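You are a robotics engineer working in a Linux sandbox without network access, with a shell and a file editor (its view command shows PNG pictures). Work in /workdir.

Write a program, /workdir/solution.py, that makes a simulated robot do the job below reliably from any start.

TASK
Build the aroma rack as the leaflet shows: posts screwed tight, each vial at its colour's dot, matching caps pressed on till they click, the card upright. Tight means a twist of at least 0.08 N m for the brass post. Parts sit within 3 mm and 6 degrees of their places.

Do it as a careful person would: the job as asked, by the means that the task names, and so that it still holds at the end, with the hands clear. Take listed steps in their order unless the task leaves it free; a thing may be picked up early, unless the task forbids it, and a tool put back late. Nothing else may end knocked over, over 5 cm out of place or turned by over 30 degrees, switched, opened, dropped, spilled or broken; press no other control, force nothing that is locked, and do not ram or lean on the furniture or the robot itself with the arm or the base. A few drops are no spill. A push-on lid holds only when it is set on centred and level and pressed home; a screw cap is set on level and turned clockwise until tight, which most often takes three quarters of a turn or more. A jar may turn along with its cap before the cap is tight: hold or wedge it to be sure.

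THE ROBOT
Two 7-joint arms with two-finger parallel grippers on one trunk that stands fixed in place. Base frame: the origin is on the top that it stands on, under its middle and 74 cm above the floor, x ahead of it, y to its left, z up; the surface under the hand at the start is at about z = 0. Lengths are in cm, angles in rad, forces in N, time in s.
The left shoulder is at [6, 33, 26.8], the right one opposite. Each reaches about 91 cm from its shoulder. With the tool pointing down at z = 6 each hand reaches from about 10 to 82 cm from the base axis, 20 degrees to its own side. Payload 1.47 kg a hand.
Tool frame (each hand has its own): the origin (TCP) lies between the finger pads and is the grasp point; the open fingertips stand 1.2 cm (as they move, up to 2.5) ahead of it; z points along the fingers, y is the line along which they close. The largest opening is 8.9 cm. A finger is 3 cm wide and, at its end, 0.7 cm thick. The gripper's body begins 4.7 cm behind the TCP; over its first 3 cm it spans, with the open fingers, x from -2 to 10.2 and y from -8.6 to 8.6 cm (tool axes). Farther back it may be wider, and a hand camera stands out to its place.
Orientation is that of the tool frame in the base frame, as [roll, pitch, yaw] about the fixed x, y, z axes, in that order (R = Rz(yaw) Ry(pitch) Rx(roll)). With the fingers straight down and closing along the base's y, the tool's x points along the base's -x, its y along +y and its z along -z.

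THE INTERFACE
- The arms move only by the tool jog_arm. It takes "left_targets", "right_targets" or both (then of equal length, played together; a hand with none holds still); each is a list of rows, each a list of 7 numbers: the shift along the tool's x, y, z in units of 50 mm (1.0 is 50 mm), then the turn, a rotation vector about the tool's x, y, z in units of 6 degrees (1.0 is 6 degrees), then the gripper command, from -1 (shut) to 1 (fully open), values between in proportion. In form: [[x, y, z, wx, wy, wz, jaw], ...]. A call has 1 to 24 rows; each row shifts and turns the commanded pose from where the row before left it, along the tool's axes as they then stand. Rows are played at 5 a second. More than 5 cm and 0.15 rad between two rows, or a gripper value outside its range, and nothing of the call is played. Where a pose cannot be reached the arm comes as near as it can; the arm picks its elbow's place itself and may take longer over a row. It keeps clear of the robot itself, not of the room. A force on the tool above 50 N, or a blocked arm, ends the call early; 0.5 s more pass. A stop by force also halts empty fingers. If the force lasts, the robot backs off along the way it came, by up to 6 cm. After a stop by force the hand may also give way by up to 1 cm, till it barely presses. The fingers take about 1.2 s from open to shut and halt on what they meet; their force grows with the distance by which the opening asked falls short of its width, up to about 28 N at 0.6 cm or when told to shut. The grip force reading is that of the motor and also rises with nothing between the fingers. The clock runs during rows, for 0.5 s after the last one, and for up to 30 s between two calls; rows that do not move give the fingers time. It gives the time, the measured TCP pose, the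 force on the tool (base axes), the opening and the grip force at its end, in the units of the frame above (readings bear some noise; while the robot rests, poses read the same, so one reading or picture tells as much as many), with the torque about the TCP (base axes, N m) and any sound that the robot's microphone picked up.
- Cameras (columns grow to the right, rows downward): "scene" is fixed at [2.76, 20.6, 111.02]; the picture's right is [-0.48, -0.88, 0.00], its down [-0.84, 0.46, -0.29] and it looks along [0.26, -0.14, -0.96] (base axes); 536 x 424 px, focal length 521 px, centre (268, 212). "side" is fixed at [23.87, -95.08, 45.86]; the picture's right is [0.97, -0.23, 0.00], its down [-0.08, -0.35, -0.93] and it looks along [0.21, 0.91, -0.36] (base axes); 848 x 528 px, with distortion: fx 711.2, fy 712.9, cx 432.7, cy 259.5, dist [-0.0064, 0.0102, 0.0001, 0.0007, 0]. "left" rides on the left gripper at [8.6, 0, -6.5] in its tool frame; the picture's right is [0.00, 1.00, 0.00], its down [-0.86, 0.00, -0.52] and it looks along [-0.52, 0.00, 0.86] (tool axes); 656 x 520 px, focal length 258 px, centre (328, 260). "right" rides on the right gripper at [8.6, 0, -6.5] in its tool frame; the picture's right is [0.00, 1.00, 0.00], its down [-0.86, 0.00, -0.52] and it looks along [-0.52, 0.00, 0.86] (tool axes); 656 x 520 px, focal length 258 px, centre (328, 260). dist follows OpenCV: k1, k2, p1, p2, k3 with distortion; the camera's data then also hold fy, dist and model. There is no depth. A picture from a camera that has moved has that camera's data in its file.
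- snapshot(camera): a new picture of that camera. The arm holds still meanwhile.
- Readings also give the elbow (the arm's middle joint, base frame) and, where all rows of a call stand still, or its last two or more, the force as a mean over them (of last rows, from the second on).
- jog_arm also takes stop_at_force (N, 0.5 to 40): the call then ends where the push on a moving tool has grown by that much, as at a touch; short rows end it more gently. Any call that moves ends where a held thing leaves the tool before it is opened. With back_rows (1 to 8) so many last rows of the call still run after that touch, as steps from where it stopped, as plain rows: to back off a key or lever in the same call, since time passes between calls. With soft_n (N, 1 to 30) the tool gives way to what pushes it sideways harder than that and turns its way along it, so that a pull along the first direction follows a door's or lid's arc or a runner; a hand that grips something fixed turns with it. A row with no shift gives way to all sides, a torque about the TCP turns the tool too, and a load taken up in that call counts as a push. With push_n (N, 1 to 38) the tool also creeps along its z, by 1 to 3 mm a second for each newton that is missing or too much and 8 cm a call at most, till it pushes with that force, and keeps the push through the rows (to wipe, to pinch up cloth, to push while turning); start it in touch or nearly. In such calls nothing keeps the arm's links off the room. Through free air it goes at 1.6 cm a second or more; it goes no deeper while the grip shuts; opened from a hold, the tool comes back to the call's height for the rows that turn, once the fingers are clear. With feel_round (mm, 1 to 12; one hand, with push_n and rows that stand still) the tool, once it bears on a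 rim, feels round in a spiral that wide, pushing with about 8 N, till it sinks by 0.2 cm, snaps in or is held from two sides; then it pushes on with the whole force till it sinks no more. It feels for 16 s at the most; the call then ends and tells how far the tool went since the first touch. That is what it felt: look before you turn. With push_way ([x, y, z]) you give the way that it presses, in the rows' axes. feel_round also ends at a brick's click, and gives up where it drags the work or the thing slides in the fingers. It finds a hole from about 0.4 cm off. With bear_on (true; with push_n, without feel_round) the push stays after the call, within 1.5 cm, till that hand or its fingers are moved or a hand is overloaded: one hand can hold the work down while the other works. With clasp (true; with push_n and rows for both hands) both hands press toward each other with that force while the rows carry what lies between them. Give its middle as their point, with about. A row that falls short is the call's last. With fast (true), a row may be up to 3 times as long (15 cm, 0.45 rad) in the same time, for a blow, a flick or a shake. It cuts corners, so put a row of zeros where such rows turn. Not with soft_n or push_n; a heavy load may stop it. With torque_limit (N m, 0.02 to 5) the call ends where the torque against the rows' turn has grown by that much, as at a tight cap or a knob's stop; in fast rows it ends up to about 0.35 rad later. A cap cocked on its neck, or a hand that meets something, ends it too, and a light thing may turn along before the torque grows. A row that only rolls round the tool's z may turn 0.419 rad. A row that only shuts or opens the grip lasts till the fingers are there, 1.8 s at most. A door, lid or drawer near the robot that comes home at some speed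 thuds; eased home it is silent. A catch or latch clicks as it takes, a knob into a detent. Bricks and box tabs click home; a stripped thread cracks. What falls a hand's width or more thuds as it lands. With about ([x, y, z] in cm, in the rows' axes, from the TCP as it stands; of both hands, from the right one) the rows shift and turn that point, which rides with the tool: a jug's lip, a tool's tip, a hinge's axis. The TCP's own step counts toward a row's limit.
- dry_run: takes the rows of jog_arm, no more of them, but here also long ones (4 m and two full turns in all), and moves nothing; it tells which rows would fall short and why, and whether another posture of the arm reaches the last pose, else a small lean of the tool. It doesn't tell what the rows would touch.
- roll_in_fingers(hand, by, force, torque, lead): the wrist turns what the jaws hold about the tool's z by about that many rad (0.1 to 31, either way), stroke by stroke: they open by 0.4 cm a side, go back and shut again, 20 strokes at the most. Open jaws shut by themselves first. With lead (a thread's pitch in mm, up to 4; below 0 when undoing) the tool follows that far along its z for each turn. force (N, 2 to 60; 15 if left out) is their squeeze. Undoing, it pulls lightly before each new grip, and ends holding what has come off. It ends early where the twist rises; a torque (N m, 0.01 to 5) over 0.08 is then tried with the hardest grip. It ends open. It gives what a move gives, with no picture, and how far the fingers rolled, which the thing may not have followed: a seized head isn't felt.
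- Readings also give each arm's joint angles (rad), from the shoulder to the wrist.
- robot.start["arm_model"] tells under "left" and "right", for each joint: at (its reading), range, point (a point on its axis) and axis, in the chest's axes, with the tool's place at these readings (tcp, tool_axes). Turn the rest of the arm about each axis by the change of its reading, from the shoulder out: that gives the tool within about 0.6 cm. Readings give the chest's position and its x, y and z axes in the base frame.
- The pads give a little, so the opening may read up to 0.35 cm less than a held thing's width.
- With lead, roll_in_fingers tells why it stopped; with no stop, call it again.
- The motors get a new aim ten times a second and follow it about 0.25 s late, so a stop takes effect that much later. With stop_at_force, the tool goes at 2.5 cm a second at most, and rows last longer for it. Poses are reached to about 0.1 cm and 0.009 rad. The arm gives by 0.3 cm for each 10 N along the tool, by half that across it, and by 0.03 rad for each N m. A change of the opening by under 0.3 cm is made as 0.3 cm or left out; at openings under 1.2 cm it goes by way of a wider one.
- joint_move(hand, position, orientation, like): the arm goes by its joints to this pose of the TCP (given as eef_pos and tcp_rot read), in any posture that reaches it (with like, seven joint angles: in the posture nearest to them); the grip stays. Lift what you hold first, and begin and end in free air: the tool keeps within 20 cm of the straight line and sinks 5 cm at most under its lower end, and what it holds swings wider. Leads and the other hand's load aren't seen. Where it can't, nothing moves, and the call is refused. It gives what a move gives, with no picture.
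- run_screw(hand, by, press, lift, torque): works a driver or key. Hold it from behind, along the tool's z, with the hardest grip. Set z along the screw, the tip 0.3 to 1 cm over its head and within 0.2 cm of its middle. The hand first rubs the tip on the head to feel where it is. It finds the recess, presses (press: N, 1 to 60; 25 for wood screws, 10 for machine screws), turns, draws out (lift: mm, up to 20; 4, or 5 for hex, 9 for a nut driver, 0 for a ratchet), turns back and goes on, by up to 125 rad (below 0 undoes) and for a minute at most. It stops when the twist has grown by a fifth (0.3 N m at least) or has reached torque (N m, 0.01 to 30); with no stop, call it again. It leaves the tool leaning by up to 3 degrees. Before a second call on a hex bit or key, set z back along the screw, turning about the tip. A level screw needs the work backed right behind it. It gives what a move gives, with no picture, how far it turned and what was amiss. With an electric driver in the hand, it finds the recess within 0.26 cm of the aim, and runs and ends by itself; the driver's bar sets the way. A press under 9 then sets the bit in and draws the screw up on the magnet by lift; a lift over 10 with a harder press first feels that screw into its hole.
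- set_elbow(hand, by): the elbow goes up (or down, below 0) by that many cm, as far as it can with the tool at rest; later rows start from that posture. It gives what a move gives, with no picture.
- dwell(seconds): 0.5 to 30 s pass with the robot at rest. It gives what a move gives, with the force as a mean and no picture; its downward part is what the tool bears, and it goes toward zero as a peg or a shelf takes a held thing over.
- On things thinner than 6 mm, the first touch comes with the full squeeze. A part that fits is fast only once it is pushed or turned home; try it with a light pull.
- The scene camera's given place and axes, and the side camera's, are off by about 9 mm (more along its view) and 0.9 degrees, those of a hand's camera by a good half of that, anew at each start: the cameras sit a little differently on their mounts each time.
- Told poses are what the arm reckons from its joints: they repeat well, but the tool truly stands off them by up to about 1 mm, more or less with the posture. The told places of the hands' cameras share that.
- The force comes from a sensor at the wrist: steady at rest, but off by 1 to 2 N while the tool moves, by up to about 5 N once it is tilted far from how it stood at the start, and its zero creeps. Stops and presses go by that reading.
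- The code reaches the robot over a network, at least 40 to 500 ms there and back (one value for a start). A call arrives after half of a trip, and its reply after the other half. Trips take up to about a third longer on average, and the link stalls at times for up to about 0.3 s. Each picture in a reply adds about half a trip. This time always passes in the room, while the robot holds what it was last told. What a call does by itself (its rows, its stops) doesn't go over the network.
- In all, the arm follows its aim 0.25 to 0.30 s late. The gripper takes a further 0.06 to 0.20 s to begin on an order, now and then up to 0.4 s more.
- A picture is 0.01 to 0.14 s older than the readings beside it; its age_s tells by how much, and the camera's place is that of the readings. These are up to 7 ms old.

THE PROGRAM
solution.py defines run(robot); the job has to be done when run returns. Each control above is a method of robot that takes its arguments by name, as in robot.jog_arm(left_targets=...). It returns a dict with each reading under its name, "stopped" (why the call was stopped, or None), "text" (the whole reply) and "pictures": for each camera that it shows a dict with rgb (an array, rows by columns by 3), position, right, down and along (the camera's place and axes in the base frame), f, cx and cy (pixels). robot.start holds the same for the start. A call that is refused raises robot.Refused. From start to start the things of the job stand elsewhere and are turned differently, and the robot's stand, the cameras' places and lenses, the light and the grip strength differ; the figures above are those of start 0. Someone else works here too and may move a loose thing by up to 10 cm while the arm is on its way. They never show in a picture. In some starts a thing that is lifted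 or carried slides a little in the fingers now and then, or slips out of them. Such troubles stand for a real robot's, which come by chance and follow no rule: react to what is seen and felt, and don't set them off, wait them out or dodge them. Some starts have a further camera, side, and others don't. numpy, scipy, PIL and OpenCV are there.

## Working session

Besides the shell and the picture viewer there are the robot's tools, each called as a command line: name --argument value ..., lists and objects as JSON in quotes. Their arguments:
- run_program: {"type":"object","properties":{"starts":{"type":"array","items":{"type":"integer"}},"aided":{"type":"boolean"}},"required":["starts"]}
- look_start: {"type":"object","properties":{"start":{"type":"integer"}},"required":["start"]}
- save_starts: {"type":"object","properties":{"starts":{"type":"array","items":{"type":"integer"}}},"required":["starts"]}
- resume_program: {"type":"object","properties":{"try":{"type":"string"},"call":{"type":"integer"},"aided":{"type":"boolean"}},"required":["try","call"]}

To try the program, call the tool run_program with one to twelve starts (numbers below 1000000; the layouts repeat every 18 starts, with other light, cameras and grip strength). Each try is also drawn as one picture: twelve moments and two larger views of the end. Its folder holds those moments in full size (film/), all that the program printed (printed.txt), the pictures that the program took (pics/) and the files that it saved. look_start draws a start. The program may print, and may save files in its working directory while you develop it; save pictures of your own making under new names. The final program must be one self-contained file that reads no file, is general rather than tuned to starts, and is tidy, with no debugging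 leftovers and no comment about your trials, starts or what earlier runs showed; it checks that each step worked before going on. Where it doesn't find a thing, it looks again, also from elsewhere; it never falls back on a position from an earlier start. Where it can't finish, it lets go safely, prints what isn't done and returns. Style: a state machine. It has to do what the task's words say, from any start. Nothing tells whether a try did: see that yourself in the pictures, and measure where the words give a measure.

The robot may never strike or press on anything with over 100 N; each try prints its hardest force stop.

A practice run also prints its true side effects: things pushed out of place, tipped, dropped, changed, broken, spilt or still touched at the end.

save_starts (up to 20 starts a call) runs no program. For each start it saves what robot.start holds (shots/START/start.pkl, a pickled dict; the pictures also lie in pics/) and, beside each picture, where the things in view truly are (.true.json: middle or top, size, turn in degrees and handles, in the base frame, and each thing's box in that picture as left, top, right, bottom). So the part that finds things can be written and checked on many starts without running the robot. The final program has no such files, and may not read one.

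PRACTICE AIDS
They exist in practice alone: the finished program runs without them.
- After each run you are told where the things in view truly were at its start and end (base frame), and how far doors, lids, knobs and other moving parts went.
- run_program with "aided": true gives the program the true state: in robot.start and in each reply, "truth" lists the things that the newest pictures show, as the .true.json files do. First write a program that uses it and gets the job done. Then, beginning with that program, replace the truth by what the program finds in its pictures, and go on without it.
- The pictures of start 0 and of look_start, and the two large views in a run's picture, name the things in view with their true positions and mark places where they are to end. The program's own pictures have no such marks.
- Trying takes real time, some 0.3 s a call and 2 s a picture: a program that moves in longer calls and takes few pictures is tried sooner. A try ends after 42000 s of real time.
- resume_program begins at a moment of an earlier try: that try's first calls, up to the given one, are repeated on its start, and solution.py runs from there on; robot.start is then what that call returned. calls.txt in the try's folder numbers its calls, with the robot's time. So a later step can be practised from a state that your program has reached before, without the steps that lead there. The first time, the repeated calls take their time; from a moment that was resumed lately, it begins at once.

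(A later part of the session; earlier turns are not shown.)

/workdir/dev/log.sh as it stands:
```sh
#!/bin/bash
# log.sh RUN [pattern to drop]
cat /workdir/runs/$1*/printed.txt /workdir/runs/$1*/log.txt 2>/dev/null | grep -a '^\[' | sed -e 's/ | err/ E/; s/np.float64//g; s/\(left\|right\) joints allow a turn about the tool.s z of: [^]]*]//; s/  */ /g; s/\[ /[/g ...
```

run_program --starts '[381,392,380,391,394,379,378,382,385,388,390,393]' --aided true

```text
start 381: the program ran to its end; ended at 1055 s after 544 calls; force stops 0; side effects: none; picture: runs/028_start381/film.png
truly, at the start (base frame, cm): aroma rack base middle [20.4, 2.2, 2.6], turned -90.0 degrees; holed rail middle [33.0, -1.2, 1.4], turned 85.0 degrees; cherry vial middle [28.2, 27.2, 5.8], turned -90.0 degrees; lemon vial middle [25.2, 34.2, 5.8], turned -90.0 degrees; mint vial middle [35.2, 27.2, 5.8], turned -90.0 degrees; violet vial middle [18.2, 34.2, 5.8], turned -90.0 degrees; pepper vial middle [32.2, 34.2, 5.8], turned -90.0 degrees; key card middle [40.2, -25.8, 5.4], turned -90.0 degrees; brass post middle [12.8, 24.7, 1.1], turned -145.0 degrees; brass post middle [21.3, -19.5, 1.7], turned 150.0 degrees; red vial cap middle [25.2, -29.8, 1.8], turned -90.0 degrees; yellow vial cap middle [26.1, -21.6, 1.8], turned -93.0 degrees; green vial cap middle [30.4, -33.8, 1.8], turned 11.0 degrees; purple vial cap middle [32.6, -26.1, 1.8], turned -67.0 degrees; black vial cap middle [18.2, -29.8, 1.8], turned -90.0 degrees; beige work board middle [30.7, 2.2, 1.6], turned -90.0 degrees
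truly, at the end (base frame, cm): aroma rack base middle [22.8, 3.8, 2.6], turned -90.0 degrees; holed rail middle [23.2, 7.8, 7.8], turned 90.0 degrees; cherry vial middle [23.2, 16.6, 7.0], turned 105.0 degrees; lemon vial middle [23.2, 12.2, 7.0], turned -15.0 degrees; mint vial middle [23.2, 7.8, 7.0], turned 105.0 degrees; violet vial middle [23.1, 3.4, 7.0], turned -31.0 degrees; pepper vial middle [23.1, -1.0, 7.0], turned 15.0 degrees; key card middle [23.1, -10.5, 7.6], turned -90.0 degrees; brass post middle [23.1, -4.8, 5.9], turned -48.0 degrees; brass post middle [23.2, 20.4, 5.9], turned 130.0 degrees; red vial cap middle [23.2, 16.6, 11.6], turned -165.0 degrees; yellow vial cap middle [23.2, 12.2, 11.6], turned -138.0 degrees; green vial cap middle [23.2, 7.8, 11.6], turned -80.0 degrees; purple vial cap middle [23.1, 3.4, 11.6], turned -157.0 degrees; black vial cap middle [23.1, -1.0, 11.6], turned -150.0 degrees
The aroma rack is built.

start 392: the program ran to its end; ended at 1655 s after 745 calls; force stops 0; side effects: none; picture: runs/028_start392/film.png
truly, at the start (base frame, cm): aroma rack base middle [19.3, 1.1, 2.6], turned -90.0 degrees; holed rail middle [34.1, 0.0, 1.4], turned 75.0 degrees; cherry vial middle [27.0, 26.1, 5.8], turned -90.0 degrees; lemon vial middle [24.0, 33.1, 5.8], turned -90.0 degrees; mint vial middle [34.0, 26.1, 5.8], turned -90.0 degrees; violet vial middle [17.0, 33.1, 5.8], turned -90.0 degrees; pepper vial middle [31.0, 33.1, 5.8], turned -90.0 degrees; key card middle [39.2, -26.9, 5.4], turned -90.0 degrees; brass post middle [11.3, 23.4, 1.1], turned -180.0 degrees; brass post middle [16.9, -23.2, 1.7], turned 51.0 degrees; red vial cap middle [22.2, -34.0, 1.8], turned 1.0 degrees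; yellow vial cap middle [26.7, -21.5, 1.8], turned 62.0 degrees; green vial cap middle [35.6, -34.4, 1.8], turned -47.0 degrees; purple vial cap middle [35.0, -24.2, 1.8], turned -173.0 degrees; black vial cap middle [18.5, -29.2, 1.8], turned 46.0 degrees; aroma rack leaflet middle [57.4, -36.4, 13.3], turned -89.0 degrees
truly, at the end (base frame, cm): aroma rack base middle [19.3, 1.2, 2.6], turned -90.0 degrees; holed rail middle [19.7, 5.1, 7.8], turned -90.0 degrees; cherry vial middle [19.7, 14.0, 7.0], turned 1.0 degrees; lemon vial middle [19.7, 9.5, 7.0], turned 3.0 degrees; mint vial middle [19.7, 5.2, 7.0], turned -166.0 degrees; violet vial middle [19.7, 0.9, 7.0], turned -15.0 degrees; pepper vial middle [19.7, -3.6, 7.0], turned 15.0 degrees; key card middle [19.6, -13.2, 7.6], turned -90.0 degrees; brass post middle [19.6, -7.4, 5.9], turned -140.0 degrees; brass post middle [19.6, 17.8, 5.9], turned 99.0 degrees; red vial cap middle [19.7, 14.0, 11.6], turned -119.0 degrees; yellow vial cap middle [19.7, 9.5, 11.6], turned 170.0 degrees; green vial cap middle [19.7, 5.2, 11.6], turned 58.0 degrees; purple vial cap middle [19.7, 0.9, 11.6], turned 157.0 degrees; black vial cap middle [19.7, -3.6, 11.6], turned 74.0 degrees
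The aroma rack is built.

start 380: the program did not end by itself; ended at 127 s after 79 calls; force stops 0; side effects: none; picture: runs/028_start380/film.png
truly, at the start (base frame, cm): aroma rack base middle [20.4, 2.2, 2.6], turned -90.0 degrees; holed rail middle [42.2, -9.0, 1.4], turned 178.0 degrees; cherry vial middle [28.2, 27.2, 5.8], turned -90.0 degrees; lemon vial middle [25.2, 34.2, 5.8], turned -90.0 degrees; mint vial middle [35.2, 27.2, 5.8], turned -90.0 degrees; violet vial middle [18.2, 34.2, 5.8], turned -90.0 degrees; pepper vial middle [32.2, 34.2, 5.8], turned -90.0 degrees; key card middle [40.2, -25.8, 5.4], turned -90.0 degrees; brass post middle [12.4, 23.0, 0.8], turned -87.0 degrees; brass post middle [16.3, -24.1, 1.7], turned -144.0 degrees; red vial cap middle [25.2, -29.8, 1.8], turned -90.0 degrees; yellow vial cap middle [27.6, -24.3, 1.8], turned 103.0 degrees; green vial cap middle [37.0, -27.5, 1.8], turned -33.0 degrees; purple vial cap middle [34.7, -22.8, 1.8], turned -90.0 degrees; black vial cap middle [23.3, -34.0, 1.8], turned 88.0 degrees; beige work board middle [30.7, 2.2, 1.6], turned -90.0 degrees
truly, at the end (base frame, cm): aroma rack base middle [20.4, 2.2, 2.6], turned -90.0 degrees; holed rail middle [42.2, -9.0, 1.4], turned 178.0 degrees; cherry vial middle [28.2, 27.2, 5.8], turned -90.0 degrees; lemon vial middle [25.2, 34.2, 5.8], turned -90.0 degrees; mint vial middle [35.2, 27.2, 5.8], turned -90.0 degrees; violet vial middle [18.2, 34.2, 5.8], turned -90.0 degrees; pepper vial middle [32.2, 34.2, 5.8], turned -90.0 degrees; key card middle [40.2, -25.8, 5.4], turned -90.0 degrees; brass post middle [12.4, 23.0, 0.8], turned -87.0 degrees; brass post middle [16.3, -24.1, 1.7],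 turned -144.0 degrees; red vial cap middle [25.2, -29.8, 1.8], turned -90.0 degrees; yellow vial cap middle [27.6, -24.3, 1.8], turned 103.0 degrees; green vial cap middle [37.0, -27.5, 1.8], turned -33.0 degrees; purple vial cap middle [34.7, -22.8, 1.8], turned -90.0 degrees; black vial cap middle [23.3, -34.0, 1.8], turned 88.0 degrees; beige work board middle [30.7, 2.2, 1.6], turned -90.0 degrees

start 391: the program ran to its end; ended at 195 s after 92 calls; force stops 0; side effects: none; picture: runs/028_start391/film.png
truly, at the start (base frame, cm): aroma rack base middle [14.0, 0.3, 1.7], turned 91.0 degrees; holed rail middle [39.0, -8.5, 1.4], turned -69.0 degrees; cherry vial middle [33.2, 22.2, 5.8], turned -90.0 degrees; lemon vial middle [30.2, 29.2, 5.8], turned -90.0 degrees; mint vial middle [40.2, 22.2, 5.8], turned -90.0 degrees; violet vial middle [23.2, 29.2, 5.8], turned -90.0 degrees; pepper vial middle [37.2, 29.2, 5.8], turned -90.0 degrees; key card middle [45.2, -30.8, 5.4], turned -90.0 degrees; brass post middle [28.6, 24.2, 1.7], turned 166.0 degrees; brass post middle [23.6, -24.7, 1.7], turned -113.0 degrees; red vial cap middle [30.2, -34.8, 1.8], turned -90.0 degrees; yellow vial cap middle [34.9, -31.6, 1.8], turned 142.0 degrees; green vial cap middle [37.4, -40.3, 1.8], turned -45.0 degrees; purple vial cap middle [39.7, -27.8, 1.8], turned -90.0 degrees; black vial cap middle [25.0, -38.3, 1.8], turned -156.0 degrees; beige work board middle [35.7, -2.8, 1.6], turned -90.0 degrees
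truly, at the end (base frame, cm): aroma rack base middle [15.4, 0.4, 1.7], turned 91.0 degrees; holed rail middle [39.0, -8.5, 1.4], turned -69.0 degrees; cherry vial middle [33.2, 22.2, 5.8], turned -90.0 degrees; lemon vial middle [30.2, 29.2, 5.8], turned -90.0 degrees; mint vial middle [40.2, 22.2, 5.8], turned -90.0 degrees; violet vial middle [23.2, 29.2, 5.8], turned -90.0 degrees; pepper vial middle [37.2, 29.2, 5.8], turned -90.0 degrees; key card middle [45.2, -30.8, 5.4], turned -90.0 degrees; brass post middle [28.6, 24.2, 1.7], turned 166.0 degrees; brass post middle [23.6, -24.7, 1.7], turned -113.0 degrees; red vial cap middle [30.2, -34.8, 1.8], turned -90.0 degrees; yellow vial cap middle [34.9, -31.6, 1.8], turned 142.0 degrees; green vial cap middle [37.4, -40.3, 1.8], turned -45.0 degrees; purple vial cap middle [39.7, -27.8, 1.8], turned -90.0 degrees; black vial cap middle [25.0, -38.3, 1.8], turned -156.0 degrees
Not done (the base cannot be gripped): base, post 1, post 2, rail, red vial, yellow vial, green vial, purple vial, black vial, red cap, yellow cap, green cap, purple cap, black cap, card.

start 394: the program ran to its end; ended at 1118 s after 593 calls; force stops 0; side effects: none; picture: runs/028_start394/film.png
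truly, at the start (base frame, cm): aroma rack base middle [13.9, 4.6, 1.7], turned -89.0 degrees; holed rail middle [44.7, 11.9, 1.4], turned -80.0 degrees; cherry vial middle [33.2, 32.2, 5.8], turned -90.0 degrees; lemon vial middle [30.2, 39.2, 5.8], turned -90.0 degrees; mint vial middle [40.2, 32.2, 5.8], turned -90.0 degrees; violet vial middle [23.2, 39.2, 5.8], turned -90.0 degrees; pepper vial middle [37.2, 39.2, 5.8], turned -90.0 degrees; key card middle [45.2, -20.8, 5.4], turned -90.0 degrees; brass post middle [22.0, 32.0, 1.7], turned 145.0 degrees; brass post middle [27.8, -16.6, 1.7], turned -164.0 degrees; red vial cap middle [30.2, -24.8, 1.8], turned -90.0 degrees; yellow vial cap middle [35.8, -18.5, 1.8], turned 153.0 degrees; green vial cap middle [38.8, -25.6, 1.8], turned 7.0 degrees; purple vial cap middle [41.2, -15.5, 1.8], turned -21.0 degrees; black vial cap middle [25.5, -23.2, 1.8], turned -165.0 degrees; beige work board middle [35.7, 7.2, 1.6], turned -90.0 degrees
truly, at the end (base frame, cm): aroma rack base middle [31.6, 7.2, 2.6], turned -70.0 degrees; holed rail middle [30.7, 11.0, 7.8], turned 110.0 degrees; cherry vial middle [27.6, 19.3, 7.0], turned -176.0 degrees; lemon vial middle [29.1, 15.2, 7.0], turned 169.0 degrees; mint vial middle [30.6, 11.1, 7.0], turned -94.0 degrees; violet vial middle [32.1, 7.0, 7.0], turned 4.0 degrees; pepper vial middle [33.5, 2.7, 7.0], turned -88.0 degrees; key card middle [36.7, -6.1, 7.6], turned -70.0 degrees; brass post middle [26.3, 22.9, 5.9], turned 172.0 degrees; brass post middle [34.8, -0.8, 5.9], turned -171.0 degrees; red vial cap middle [27.6, 19.3, 11.6], turned 49.0 degrees; yellow vial cap middle [29.1, 15.2, 11.6], turned 173.0 degrees; green vial cap middle [30.6, 11.1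, 11.6], turned -97.0 degrees; purple vial cap middle [32.1, 7.0, 11.6], turned -2.0 degrees; black vial cap middle [33.5, 2.7, 11.6], turned -130.0 degrees
The aroma rack is built.

start 379: the program ran to its end; ended at 113 s after 68 calls; force stops 0; side effects: none; picture: runs/028_start379/film.png
truly, at the start (base frame, cm): aroma rack base middle [15.1, 0.4, 2.6], turned 98.0 degrees; holed rail middle [44.7, 11.6, 1.4], turned -44.0 degrees; cherry vial middle [27.1, 26.3, 5.8], turned -91.0 degrees; lemon vial middle [24.2, 33.4, 5.8], turned -91.0 degrees; mint vial middle [34.1, 26.3, 5.8], turned -91.0 degrees; violet vial middle [17.2, 33.4, 5.8], turned -91.0 degrees; pepper vial middle [31.2, 33.3, 5.8], turned -91.0 degrees; key card middle [38.5, -26.8, 5.4], turned -91.0 degrees; brass post middle [9.7, 24.0, 0.8], turned 116.0 degrees; brass post middle [9.0, -21.3, 0.8], turned -86.0 degrees; red vial cap middle [22.9, -32.0, 1.8], turned 49.0 degrees; yellow vial cap middle [26.6, -23.7, 1.8], turned -91.0 degrees; green vial cap middle [30.5, -30.7, 1.8], turned -91.0 degrees; purple vial cap middle [33.1, -23.7, 1.8], turned -91.0 degrees; black vial cap middle [17.5, -35.0, 1.8], turned 111.0 degrees; beige work board middle [29.3, 1.3, 1.6], turned -91.0 degrees
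truly, at the end (base frame, cm): aroma rack base middle [15.1, 0.4, 2.6], turned 98.0 degrees; holed rail middle [44.7, 11.6, 1.4], turned -44.0 degrees; cherry vial middle [27.1, 26.3, 5.8], turned -91.0 degrees; lemon vial middle [24.2, 33.4, 5.8], turned -91.0 degrees; mint vial middle [34.1, 26.3, 5.8], turned -91.0 degrees; violet vial middle [17.2, 33.4, 5.8], turned -91.0 degrees; pepper vial middle [31.2, 33.3, 5.8], turned -91.0 degrees; key card middle [38.5, -26.8, 5.4], turned -91.0 degrees; brass post middle [9.7, 24.0, 0.8], turned 116.0 degrees; brass post middle [9.0, -21.3, 0.8], turned -86.0 degrees; red vial cap middle [22.9, -32.0, 1.8], turned 49.0 degrees; yellow vial cap middle [26.6, -23.7, 1.8], turned -91.0 degrees; green vial cap middle [30.5, -30.7, 1.8], turned -91.0 degrees; purple vial cap middle [33.1, -23.7, 1.8], turned -91.0 degrees; black vial cap middle [17.5, -35.0, 1.8], turned 111.0 degrees
Not done (the base cannot be gripped): base, post 1, post 2, rail, red vial, yellow vial, green vial, purple vial, black vial, red cap, yellow cap, green cap, purple cap, black cap, card.

start 378: the program did not end by itself; ended at 125 s after 80 calls; force stops 0; side effects: none; picture: runs/028_start378/film.png
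truly, at the start (base frame, cm): aroma rack base middle [22.7, 6.3, 2.6], turned 86.0 degrees; holed rail middle [43.6, 14.7, 1.4], turned 56.0 degrees; cherry vial middle [32.0, 32.9, 5.8], turned -91.0 degrees; lemon vial middle [29.2, 39.9, 5.8], turned -91.0 degrees; mint vial middle [39.0, 32.7, 5.8], turned -91.0 degrees; violet vial middle [22.2, 40.1, 5.8], turned -91.0 degrees; pepper vial middle [36.2, 39.8, 5.8], turned -91.0 degrees; key card middle [43.0, -20.3, 5.4], turned -91.0 degrees; brass post middle [19.1, 32.6, 1.7], turned 119.0 degrees; brass post middle [23.6, -17.0, 3.7], turned -91.0 degrees; red vial cap middle [26.2, -29.2, 1.8], turned 84.0 degrees; yellow vial cap middle [31.0, -19.2, 1.8], turned 133.0 degrees; green vial cap middle [35.4, -26.7, 1.8], turned -6.0 degrees; purple vial cap middle [40.0, -14.9, 1.8], turned 88.0 degrees; black vial cap middle [23.0, -22.4, 1.8], turned 154.0 degrees; beige work board middle [34.1, 7.8, 1.6], turned -91.0 degrees
truly, at the end (base frame, cm): aroma rack base middle [22.7, 6.3, 2.6], turned 86.0 degrees; holed rail middle [43.6, 14.7, 1.4], turned 56.0 degrees; cherry vial middle [32.0, 32.9, 5.8], turned -91.0 degrees; lemon vial middle [29.2, 39.9, 5.8], turned -91.0 degrees; mint vial middle [39.0, 32.7, 5.8], turned -91.0 degrees; violet vial middle [22.2, 40.1, 5.8], turned -91.0 degrees; pepper vial middle [36.2, 39.8, 5.8], turned -91.0 degrees; key card middle [43.0, -20.3, 5.4], turned -91.0 degrees; brass post middle [19.1, 32.6, 1.7], turned 119.0 degrees; brass post middle [23.6, -17.0, 3.7], turned -91.0 degrees; red vial cap middle [26.2, -29.2, 1.8], turned 84.0 degrees; yellow vial cap middle [31.0, -19.2, 1.8], turned 133.0 degrees; green vial cap middle [35.4, -26.7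, 1.8], turned -6.0 degrees; purple vial cap middle [40.0, -14.9, 1.8], turned 88.0 degrees; black vial cap middle [23.0, -22.4, 1.8], turned 154.0 degrees; beige work board middle [34.1, 7.8, 1.6], turned -91.0 degrees

start 382: the program ran to its end; ended at 1064 s after 538 calls; force stops 0; side effects: none; picture: runs/028_start382/film.png
truly, at the start (base frame, cm): aroma rack base middle [18.9, -3.2, 2.6], turned -89.0 degrees; holed rail middle [35.4, 5.8, 1.4], turned -107.0 degrees; cherry vial middle [31.8, 22.6, 5.8], turned -89.0 degrees; lemon vial middle [28.7, 29.6, 5.8], turned -89.0 degrees; mint vial middle [38.8, 22.8, 5.8], turned -89.0 degrees; violet vial middle [21.7, 29.4, 5.8], turned -89.0 degrees; pepper vial middle [35.7, 29.7, 5.8], turned -89.0 degrees; key card middle [44.8, -30.1, 5.4], turned -89.0 degrees; brass post middle [19.8, 19.3, 1.7], turned -130.0 degrees; brass post middle [23.2, -29.2, 1.7], turned -53.0 degrees; red vial cap middle [28.9, -37.9, 1.8], turned 83.0 degrees; yellow vial cap middle [31.9, -20.6, 1.8], turned -105.0 degrees; green vial cap middle [41.4, -33.5, 1.8], turned -13.0 degrees; purple vial cap middle [39.3, -27.2, 1.8], turned -89.0 degrees; black vial cap middle [22.9, -34.5, 1.8], turned -89.0 degrees; beige work board middle [34.8, -2.3, 1.6], turned -89.0 degrees
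truly, at the end (base frame, cm): aroma rack base middle [23.6, -2.6, 2.6], turned -89.0 degrees; holed rail middle [24.0, 1.4, 7.8], turned -89.0 degrees; cherry vial middle [23.8, 10.2, 7.0], turned -104.0 degrees; lemon vial middle [23.8, 5.8, 7.0], turned -163.0 degrees; mint vial middle [23.9, 1.5, 7.0], turned -147.0 degrees; violet vial middle [24.0, -2.9, 7.0], turned 77.0 degrees; pepper vial middle [24.1, -7.3, 7.0], turned -58.0 degrees; key card middle [24.1, -16.9, 7.6], turned -89.0 degrees; brass post middle [24.1, -11.2, 5.9], turned 171.0 degrees; brass post middle [23.7, 14.0, 5.9], turned -69.0 degrees; red vial cap middle [23.8, 10.2, 11.6], turned 174.0 degrees; yellow vial cap middle [23.8, 5.8, 11.6], turned -74.0 degrees; green vial cap middle [23.9, 1.5, 11.6], turned 107.0 degrees; purple vial cap middle [24.0, -2.9, 11.6], turned 32.0 degrees; black vial cap middle [24.1, -7.3, 11.6], turned -28.0 degrees
The aroma rack is built.

start 385: the program ran to its end; ended at 1240 s after 614 calls; force stops 0; side effects: none; picture: runs/028_start385/film.png
truly, at the start (base frame, cm): aroma rack base middle [15.6, -6.8, 2.3], turned -102.0 degrees; holed rail middle [49.8, -5.2, 1.4], turned -121.0 degrees; cherry vial middle [33.2, 12.2, 5.8], turned -90.0 degrees; lemon vial middle [30.2, 19.2, 5.8], turned -90.0 degrees; mint vial middle [40.2, 12.2, 5.8], turned -90.0 degrees; violet vial middle [23.2, 19.2, 5.8], turned -90.0 degrees; pepper vial middle [37.2, 19.2, 5.8], turned -90.0 degrees; key card middle [45.2, -40.8, 5.4], turned -90.0 degrees; brass post middle [26.4, 9.0, 1.7], turned -71.0 degrees; brass post middle [17.5, -31.0, 0.8], turned -81.0 degrees; red vial cap middle [30.2, -44.8, 1.8], turned -90.0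 degrees; yellow vial cap middle [34.8, -35.0, 1.8], turned 51.0 degrees; green vial cap middle [37.1, -43.0, 1.8], turned 73.0 degrees; purple vial cap middle [39.7, -37.8, 1.8], turned -90.0 degrees; black vial cap middle [9.0, -43.2, 0.9], turned 92.0 degrees; aroma rack leaflet middle [62.7, -51.8, 13.3], turned -90.0 degrees
truly, at the end (base frame, cm): aroma rack base middle [30.6, -12.6, 2.6], turned -100.0 degrees; holed rail middle [31.7, -8.7, 7.8], turned -100.0 degrees; cherry vial middle [33.1, -0.1, 7.0], turned -115.0 degrees; lemon vial middle [32.4, -4.4, 7.0], turned 156.0 degrees; mint vial middle [31.6, -8.7, 7.0], turned 50.0 degrees; violet vial middle [30.9, -13.1, 7.0], turned 35.0 degrees; pepper vial middle [30.2, -17.3, 7.0], turned 65.0 degrees; key card middle [28.5, -26.8, 7.6], turned -100.0 degrees; brass post middle [33.8, 3.7, 5.9], turned -91.0 degrees; brass post middle [29.5, -21.2, 5.9], turned 81.0 degrees; red vial cap middle [33.1, -0.1, 11.6], turned 80.0 degrees; yellow vial cap middle [32.4, -4.4, 11.6], turned -124.0 degrees; green vial cap middle [31.6, -8.7, 11.6], turned -132.0 degrees; purple vial cap middle [30.9, -13.1, 11.6], turned -10.0 degrees; black vial cap middle [30.2, -17.3, 11.6], turned -39.0 degrees
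The aroma rack is built.

start 388: the program did not end by itself; ended at 126 s after 79 calls; force stops 0; side effects: none; picture: runs/028_start388/film.png
truly, at the start (base frame, cm): aroma rack base middle [20.4, 2.2, 2.6], turned -90.0 degrees; holed rail middle [43.8, 3.5, 1.4], turned -128.0 degrees; cherry vial middle [28.2, 27.2, 5.8], turned -90.0 degrees; lemon vial middle [25.2, 34.2, 5.8], turned -90.0 degrees; mint vial middle [35.2, 27.2, 5.8], turned -90.0 degrees; violet vial middle [18.2, 34.2, 5.8], turned -90.0 degrees; pepper vial middle [32.2, 34.2, 5.8], turned -90.0 degrees; key card middle [40.2, -25.8, 5.4], turned -90.0 degrees; brass post middle [19.9, 23.8, 1.7], turned 144.0 degrees; brass post middle [18.0, -25.4, 1.7], turned -98.0 degrees; red vial cap middle [22.9, -31.4, 1.8], turned 132.0 degrees; yellow vial cap middle [28.0, -20.2, 1.8], turned -29.0 degrees; green vial cap middle [34.8, -31.8, 1.8], turned 132.0 degrees; purple vial cap middle [30.5, -25.2, 1.8], turned 90.0 degrees; black vial cap middle [18.2, -29.8, 1.8], turned -90.0 degrees; beige work board middle [30.7, 2.2, 1.6], turned -90.0 degrees
truly, at the end (base frame, cm): aroma rack base middle [20.4, 2.2, 2.6], turned -90.0 degrees; holed rail middle [43.8, 3.5, 1.4], turned -128.0 degrees; cherry vial middle [28.2, 27.2, 5.8], turned -90.0 degrees; lemon vial middle [25.2, 34.2, 5.8], turned -90.0 degrees; mint vial middle [35.2, 27.2, 5.8], turned -90.0 degrees; violet vial middle [18.2, 34.2, 5.8], turned -90.0 degrees; pepper vial middle [32.2, 34.2, 5.8], turned -90.0 degrees; key card middle [40.2, -25.8, 5.4], turned -90.0 degrees; brass post middle [19.9, 23.8, 1.7], turned 144.0 degrees; brass post middle [18.0, -25.4, 1.7], turned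 -98.0 degrees; red vial cap middle [22.9, -31.4, 1.8], turned 132.0 degrees; yellow vial cap middle [28.0, -20.2, 1.8], turned -29.0 degrees; green vial cap middle [34.8, -31.8, 1.8], turned 132.0 degrees; purple vial cap middle [30.5, -25.2, 1.8], turned 90.0 degrees; black vial cap middle [18.2, -29.8, 1.8], turned -90.0 degrees; beige work board middle [30.7, 2.2, 1.6], turned -90.0 degrees

start 390: the program did not end by itself; ended at 153 s after 78 calls; force stops 0; side effects: none; picture: runs/028_start390/film.png
truly, at the start (base frame, cm): aroma rack base middle [19.5, -6.9, 2.6], turned -90.0 degrees; holed rail middle [38.2, -13.7, 1.4], turned 110.0 degrees; cherry vial middle [27.3, 18.1, 5.8], turned -90.0 degrees; lemon vial middle [24.3, 25.1, 5.8], turned -90.0 degrees; mint vial middle [34.3, 18.2, 5.8], turned -90.0 degrees; violet vial middle [17.3, 25.1, 5.8], turned -90.0 degrees; pepper vial middle [31.3, 25.1, 5.8], turned -90.0 degrees; key card middle [39.4, -34.8, 5.4], turned -90.0 degrees; brass post middle [9.8, 13.9, 0.8], turned 61.0 degrees; brass post middle [19.2, -35.0, 1.7], turned -34.0 degrees; red vial cap middle [24.8, -41.5, 1.8], turned -176.0 degrees; yellow vial cap middle [27.1, -23.0, 1.8], turned -81.0 degrees; green vial cap middle [34.7, -40.1, 1.8], turned -2.0 degrees; purple vial cap middle [34.8, -34.5, 1.8], turned 9.0 degrees; black vial cap middle [17.4, -38.9, 1.8], turned -90.0 degrees; beige work board middle [29.8, -6.9, 1.6], turned -90.0 degrees
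truly, at the end (base frame, cm): aroma rack base middle [19.5, -6.9, 2.6], turned -90.0 degrees; holed rail middle [38.2, -13.7, 1.4], turned 110.0 degrees; cherry vial middle [27.3, 18.1, 5.8], turned -90.0 degrees; lemon vial middle [24.3, 25.1, 5.8], turned -90.0 degrees; mint vial middle [34.3, 18.2, 5.8], turned -90.0 degrees; violet vial middle [17.3, 25.1, 5.8], turned -90.0 degrees; pepper vial middle [31.3, 25.1, 5.8], turned -90.0 degrees; key card middle [39.4, -34.8, 5.4], turned -90.0 degrees; brass post middle [9.8, 13.9, 0.8], turned 61.0 degrees; brass post middle [19.2, -35.0, 1.7], turned -34.0 degrees; red vial cap middle [24.8, -41.5, 1.8], turned -176.0 degrees; yellow vial cap middle [27.1, -23.0, 1.8], turned -81.0 degrees; green vial cap middle [34.7, -40.1, 1.8], turned -2.0 degrees; purple vial cap middle [34.8, -34.5, 1.8], turned 9.0 degrees; black vial cap middle [17.4, -38.9, 1.8], turned -90.0 degrees; beige work board middle [29.8, -6.9, 1.6], turned -90.0 degrees

start 393: the program ran to its end; ended at 1101 s after 555 calls; force stops 0; side effects: none; picture: runs/028_start393/film.png
truly, at the start (base frame, cm): aroma rack base middle [21.1, 7.6, 2.6], turned 82.0 degrees; holed rail middle [47.9, 18.7, 1.4], turned -157.0 degrees; cherry vial middle [33.2, 32.2, 5.8], turned -90.0 degrees; lemon vial middle [30.2, 39.2, 5.8], turned -90.0 degrees; mint vial middle [40.2, 32.2, 5.8], turned -90.0 degrees; violet vial middle [23.2, 39.2, 5.8], turned -90.0 degrees; pepper vial middle [37.2, 39.2, 5.8], turned -90.0 degrees; key card middle [45.2, -20.8, 5.4], turned -90.0 degrees; brass post middle [18.2, 30.7, 1.4], turned -180.0 degrees; brass post middle [15.7, -13.5, 0.8], turned -34.0 degrees; red vial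 cap middle [30.2, -24.8, 1.8], turned -90.0 degrees; yellow vial cap middle [34.9, -19.6, 1.8], turned 56.0 degrees; green vial cap middle [39.6, -25.2, 1.8], turned 82.0 degrees; purple vial cap middle [41.5, -16.9, 1.8], turned 104.0 degrees; black vial cap middle [24.5, -30.0, 1.8], turned -152.0 degrees; beige work board middle [35.7, 7.2, 1.6], turned -90.0 degrees
truly, at the end (base frame, cm): aroma rack base middle [27.6, 7.4, 2.6], turned 100.0 degrees; holed rail middle [28.1, 3.3, 7.8], turned -80.0 degrees; cherry vial middle [29.5, -5.3, 7.0], turned -154.0 degrees; lemon vial middle [28.7, -0.9, 7.0], turned -49.0 degrees; mint vial middle [28.0, 3.4, 7.0], turned -140.0 degrees; violet vial middle [27.3, 7.7, 7.0], turned -125.0 degrees; pepper vial middle [26.5, 12.0, 7.0], turned 175.0 degrees; key card middle [24.7, 21.3, 7.6], turned 100.0 degrees; brass post middle [25.8, 15.8, 5.9], turned -42.0 degrees; brass post middle [30.2, -9.0, 5.9], turned -113.0 degrees; red vial cap middle [29.5, -5.3, 11.6], turned -35.0 degrees; yellow vial cap middle [28.7, -0.9, 11.6], turned 156.0 degrees; green vial cap middle [28.0, 3.4, 11.6], turned 167.0 degrees; purple vial cap middle [27.3, 7.7, 11.6], turned 54.0 degrees; black vial cap middle [26.5, 12.0, 11.6], turned 98.0 degrees
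The aroma rack is built.
```

```bash
cd /workdir && for s in 380 378 388 390; do echo == $s; tail -12 runs/028_start$s/printed.txt | cut -c1-200; done 2>&1 | head -70; for s in 391 379; do echo == $s; dev/log.sh 028_start$s | cut -c1-200; done
```

```text
== 380
== 378
== 388
== 390
== 391
[19 34s p6] board 0.79 0.49 
[39 71s p12] board 0.88 0.50 
[45 83s p14] no view ['left'] [9.5 -1.22 12.17] 
[51 92s p16] no view ['left'] [7.93 -6.77 11. ] 
[57 103s p17] no view ['right'] [8.12 -0.4 11. ] 
[71 131s p21] calibrated 0.82 9 [0.03 0.54 -0.14 0.31 0. -0.13] [-0.58 -0.22 0.13 -0.01 -0.21 -0.27] E [-0.02 -0.04 -0.55] tilt 0 est 0.1
[71 131s p21] PLAN base [[-0. 0. 1. ] [25.75 -0.84 0.9 ]] right 4.85 2.40 0.76 6.00 
[74 166s p22] confirm base 0.75 [-0.02 -0.04 0. ] E [-0.05 -0.09 -0.55] tilt 0 est 0.1
[77 172s p23] confirm base 0.64 [0. 0.02 0.01] E [-0.04 -0.07 -0.53] tilt 0 est 0.1
[79 176s p23] grip 7.80 27.90 [-0.57 -0.28 0.44] 
[80 176s p24] in hand 0.40 [0. -0.02 0. ] [0.14 0.05 -0.01] 7.80 E [-0.01 -0.15 -0.51] tilt 0 est 0.1 true in hand [-4.59 0.03 3.69]
[83 180s p25] in hand 0.36 [-0. 0. -0.] [-0.01 -0.01 -0.04] 7.80 E [-0.03 -0.15 -0.55] tilt 0 est 0.1 true in hand [-4.56 0.04 3.67]
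[84 182s p25] TROUBLE set_down the right arm was stopped: stopped (right hand): the held thing left the tool; 
[84 182s p25] TROUBLE put_back the base has slipped out of the fingers 
[90 190s p27] TROUBLE plan the base cannot be gripped 
[92 195s p27] END 
== 379
[19 33s p6] board 0.50 0.34 
[39 67s p12] board 0.63 0.38 
[45 78s p14] no view ['left'] [10.32 -0.63 12.1 ] 
[51 87s p16] no view ['left'] [8.91 -6.23 10.93] 
[57 96s p17] no view ['right'] [9.07 0.48 10.93] 
[60 101s p18] no view ['right'] [10.21 -5.18 12.1 ] 
[66 108s p20] calibrated 0.83 8 [-0.37 -0.24 -0.87 0.27 0.22 0.48] [-0.11 0.05 -1.04 0.16 -0.36 0.12] E [0.02 -0.03 -0.55] tilt 0 est 0.2
[66 108s p20] TROUBLE plan the base cannot be gripped 
[68 113s p20] END 
```

```bash
cd /workdir && for s in 380 378 388 390; do echo == $s; ls runs/028_start$s; dev/log.sh 028_start$s | cut -c1-200; tail -2 runs/028_start$s/calls.txt | cut -c1-200; done; dev/log.sh 024_start379 | head -12 | cut -c1-200; free -m; nproc
```

```text
== 380
calls.txt
film
film.png
log.txt
pics
printed.txt
solution.py
state.pkl
[19 30s p6] board 0.59 0.46 
[39 61s p12] board 0.68 0.37 
[79 127s p24] calibrated 0.74 12 [-0.14 -0.3 -0.67 -0.09 -0.45 0.38] [0.29 0.24 -0.53 -0.39 -0.01 0.68] E [-0. 0.02 -0.59] tilt 0 est 0.3
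78 127.2 s jog_arm
79 127.2 s snapshot
== 378
calls.txt
film
film.png
log.txt
pics
printed.txt
solution.py
state.pkl
[19 31s p6] board 0.43 0.42 
[39 64s p12] board 0.68 0.44 
[80 125s p24] calibrated 0.80 12 [0.03 0.04 0.27 -0.32 0.16 -0.12] [-0.45 0.25 -0.91 0.39 -0.04 -0.15] E [-0. 0.02 -0.51] tilt 0 est 0.1
79 124.8 s jog_arm
80 124.9 s snapshot
== 388
calls.txt
film
film.png
log.txt
pics
printed.txt
solution.py
state.pkl
[19 30s p6] board 0.57 0.49 
[39 62s p12] board 0.82 0.49 
[79 126s p24] calibrated 0.85 12 [0.3 0.34 -0.45 0.38 -0.13 0.44] [-0.04 -0.13 1.08 0.44 0.19 0.08] E [0.03 0.01 -0.55] tilt 0 est 0.1
78 126.2 s jog_arm
79 126.3 s snapshot
== 390
calls.txt
film
film.png
log.txt
pics
printed.txt
solution.py
state.pkl
[19 37s p6] board 0.87 0.58 
[39 75s p12] board 1.05 0.57 
[78 152s p24] calibrated 0.84 12 [0.21 -0.08 0.17 -0.32 -0.11 -0.37] [-0.15 -0.12 -0.54 -0.37 0.11 0.1 ] E [0.1 0.02 -0.58] tilt 0 est 0.2
77 151.8 s jog_arm
78 152.2 s snapshot
[19 33s p6] board 0.50 0.33 
[39 67s p12] board 0.64 0.38 
[45 78s p14] no view ['left'] [10.29 -0.6 12.11] 
[51 86s p16] no view ['left'] [8.87 -6.19 10.94] 
[57 97s p17] no view ['right'] [9.04 0.5 10.94] 
[60 102s p18] no view ['right'] [10.18 -5.16 12.11] 
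[66 108s p20] calibrated 0.81 8 [-0.34 -0.24 -0.87 0.24 0.15 0.46] [-0.1 0.05 -1.04 0.18 -0.38 0.1 ] E [0.02 -0.02 -0.55] tilt 0 est 0.2
[66 108s p20] PLAN base [[-0. -0. 1. ] [28.34 1.35 0.9 ]] right 3.23 1.65 0.93 6.00 
[70 144s p21] confirm base 0.84 [-0.06 0.04 -0. ] E [-0.04 0.02 -0.56] tilt 0 est 0.2
[73 150s p22] confirm base 0.84 [0.01 -0.02 -0.01] E [-0.03 -0. -0.57] tilt 0 est 0.2
[74 152s p22] grip 7.80 28.50 [0.08 -0.69 0.31] 
[75 152s p23] in hand 0.86 [-0.01 -0.04 0.01] [-0.1 0.08 -0.04] 7.80 E [-0.04 -0.06 -0.58] tilt 0 est 0.2 true in hand [-5.05 0. 2.05]
               total        used        free      shared  buff/cache   available
Mem:            3984         369        3532          13         313        3614
Swap:              0           0           0
2
```

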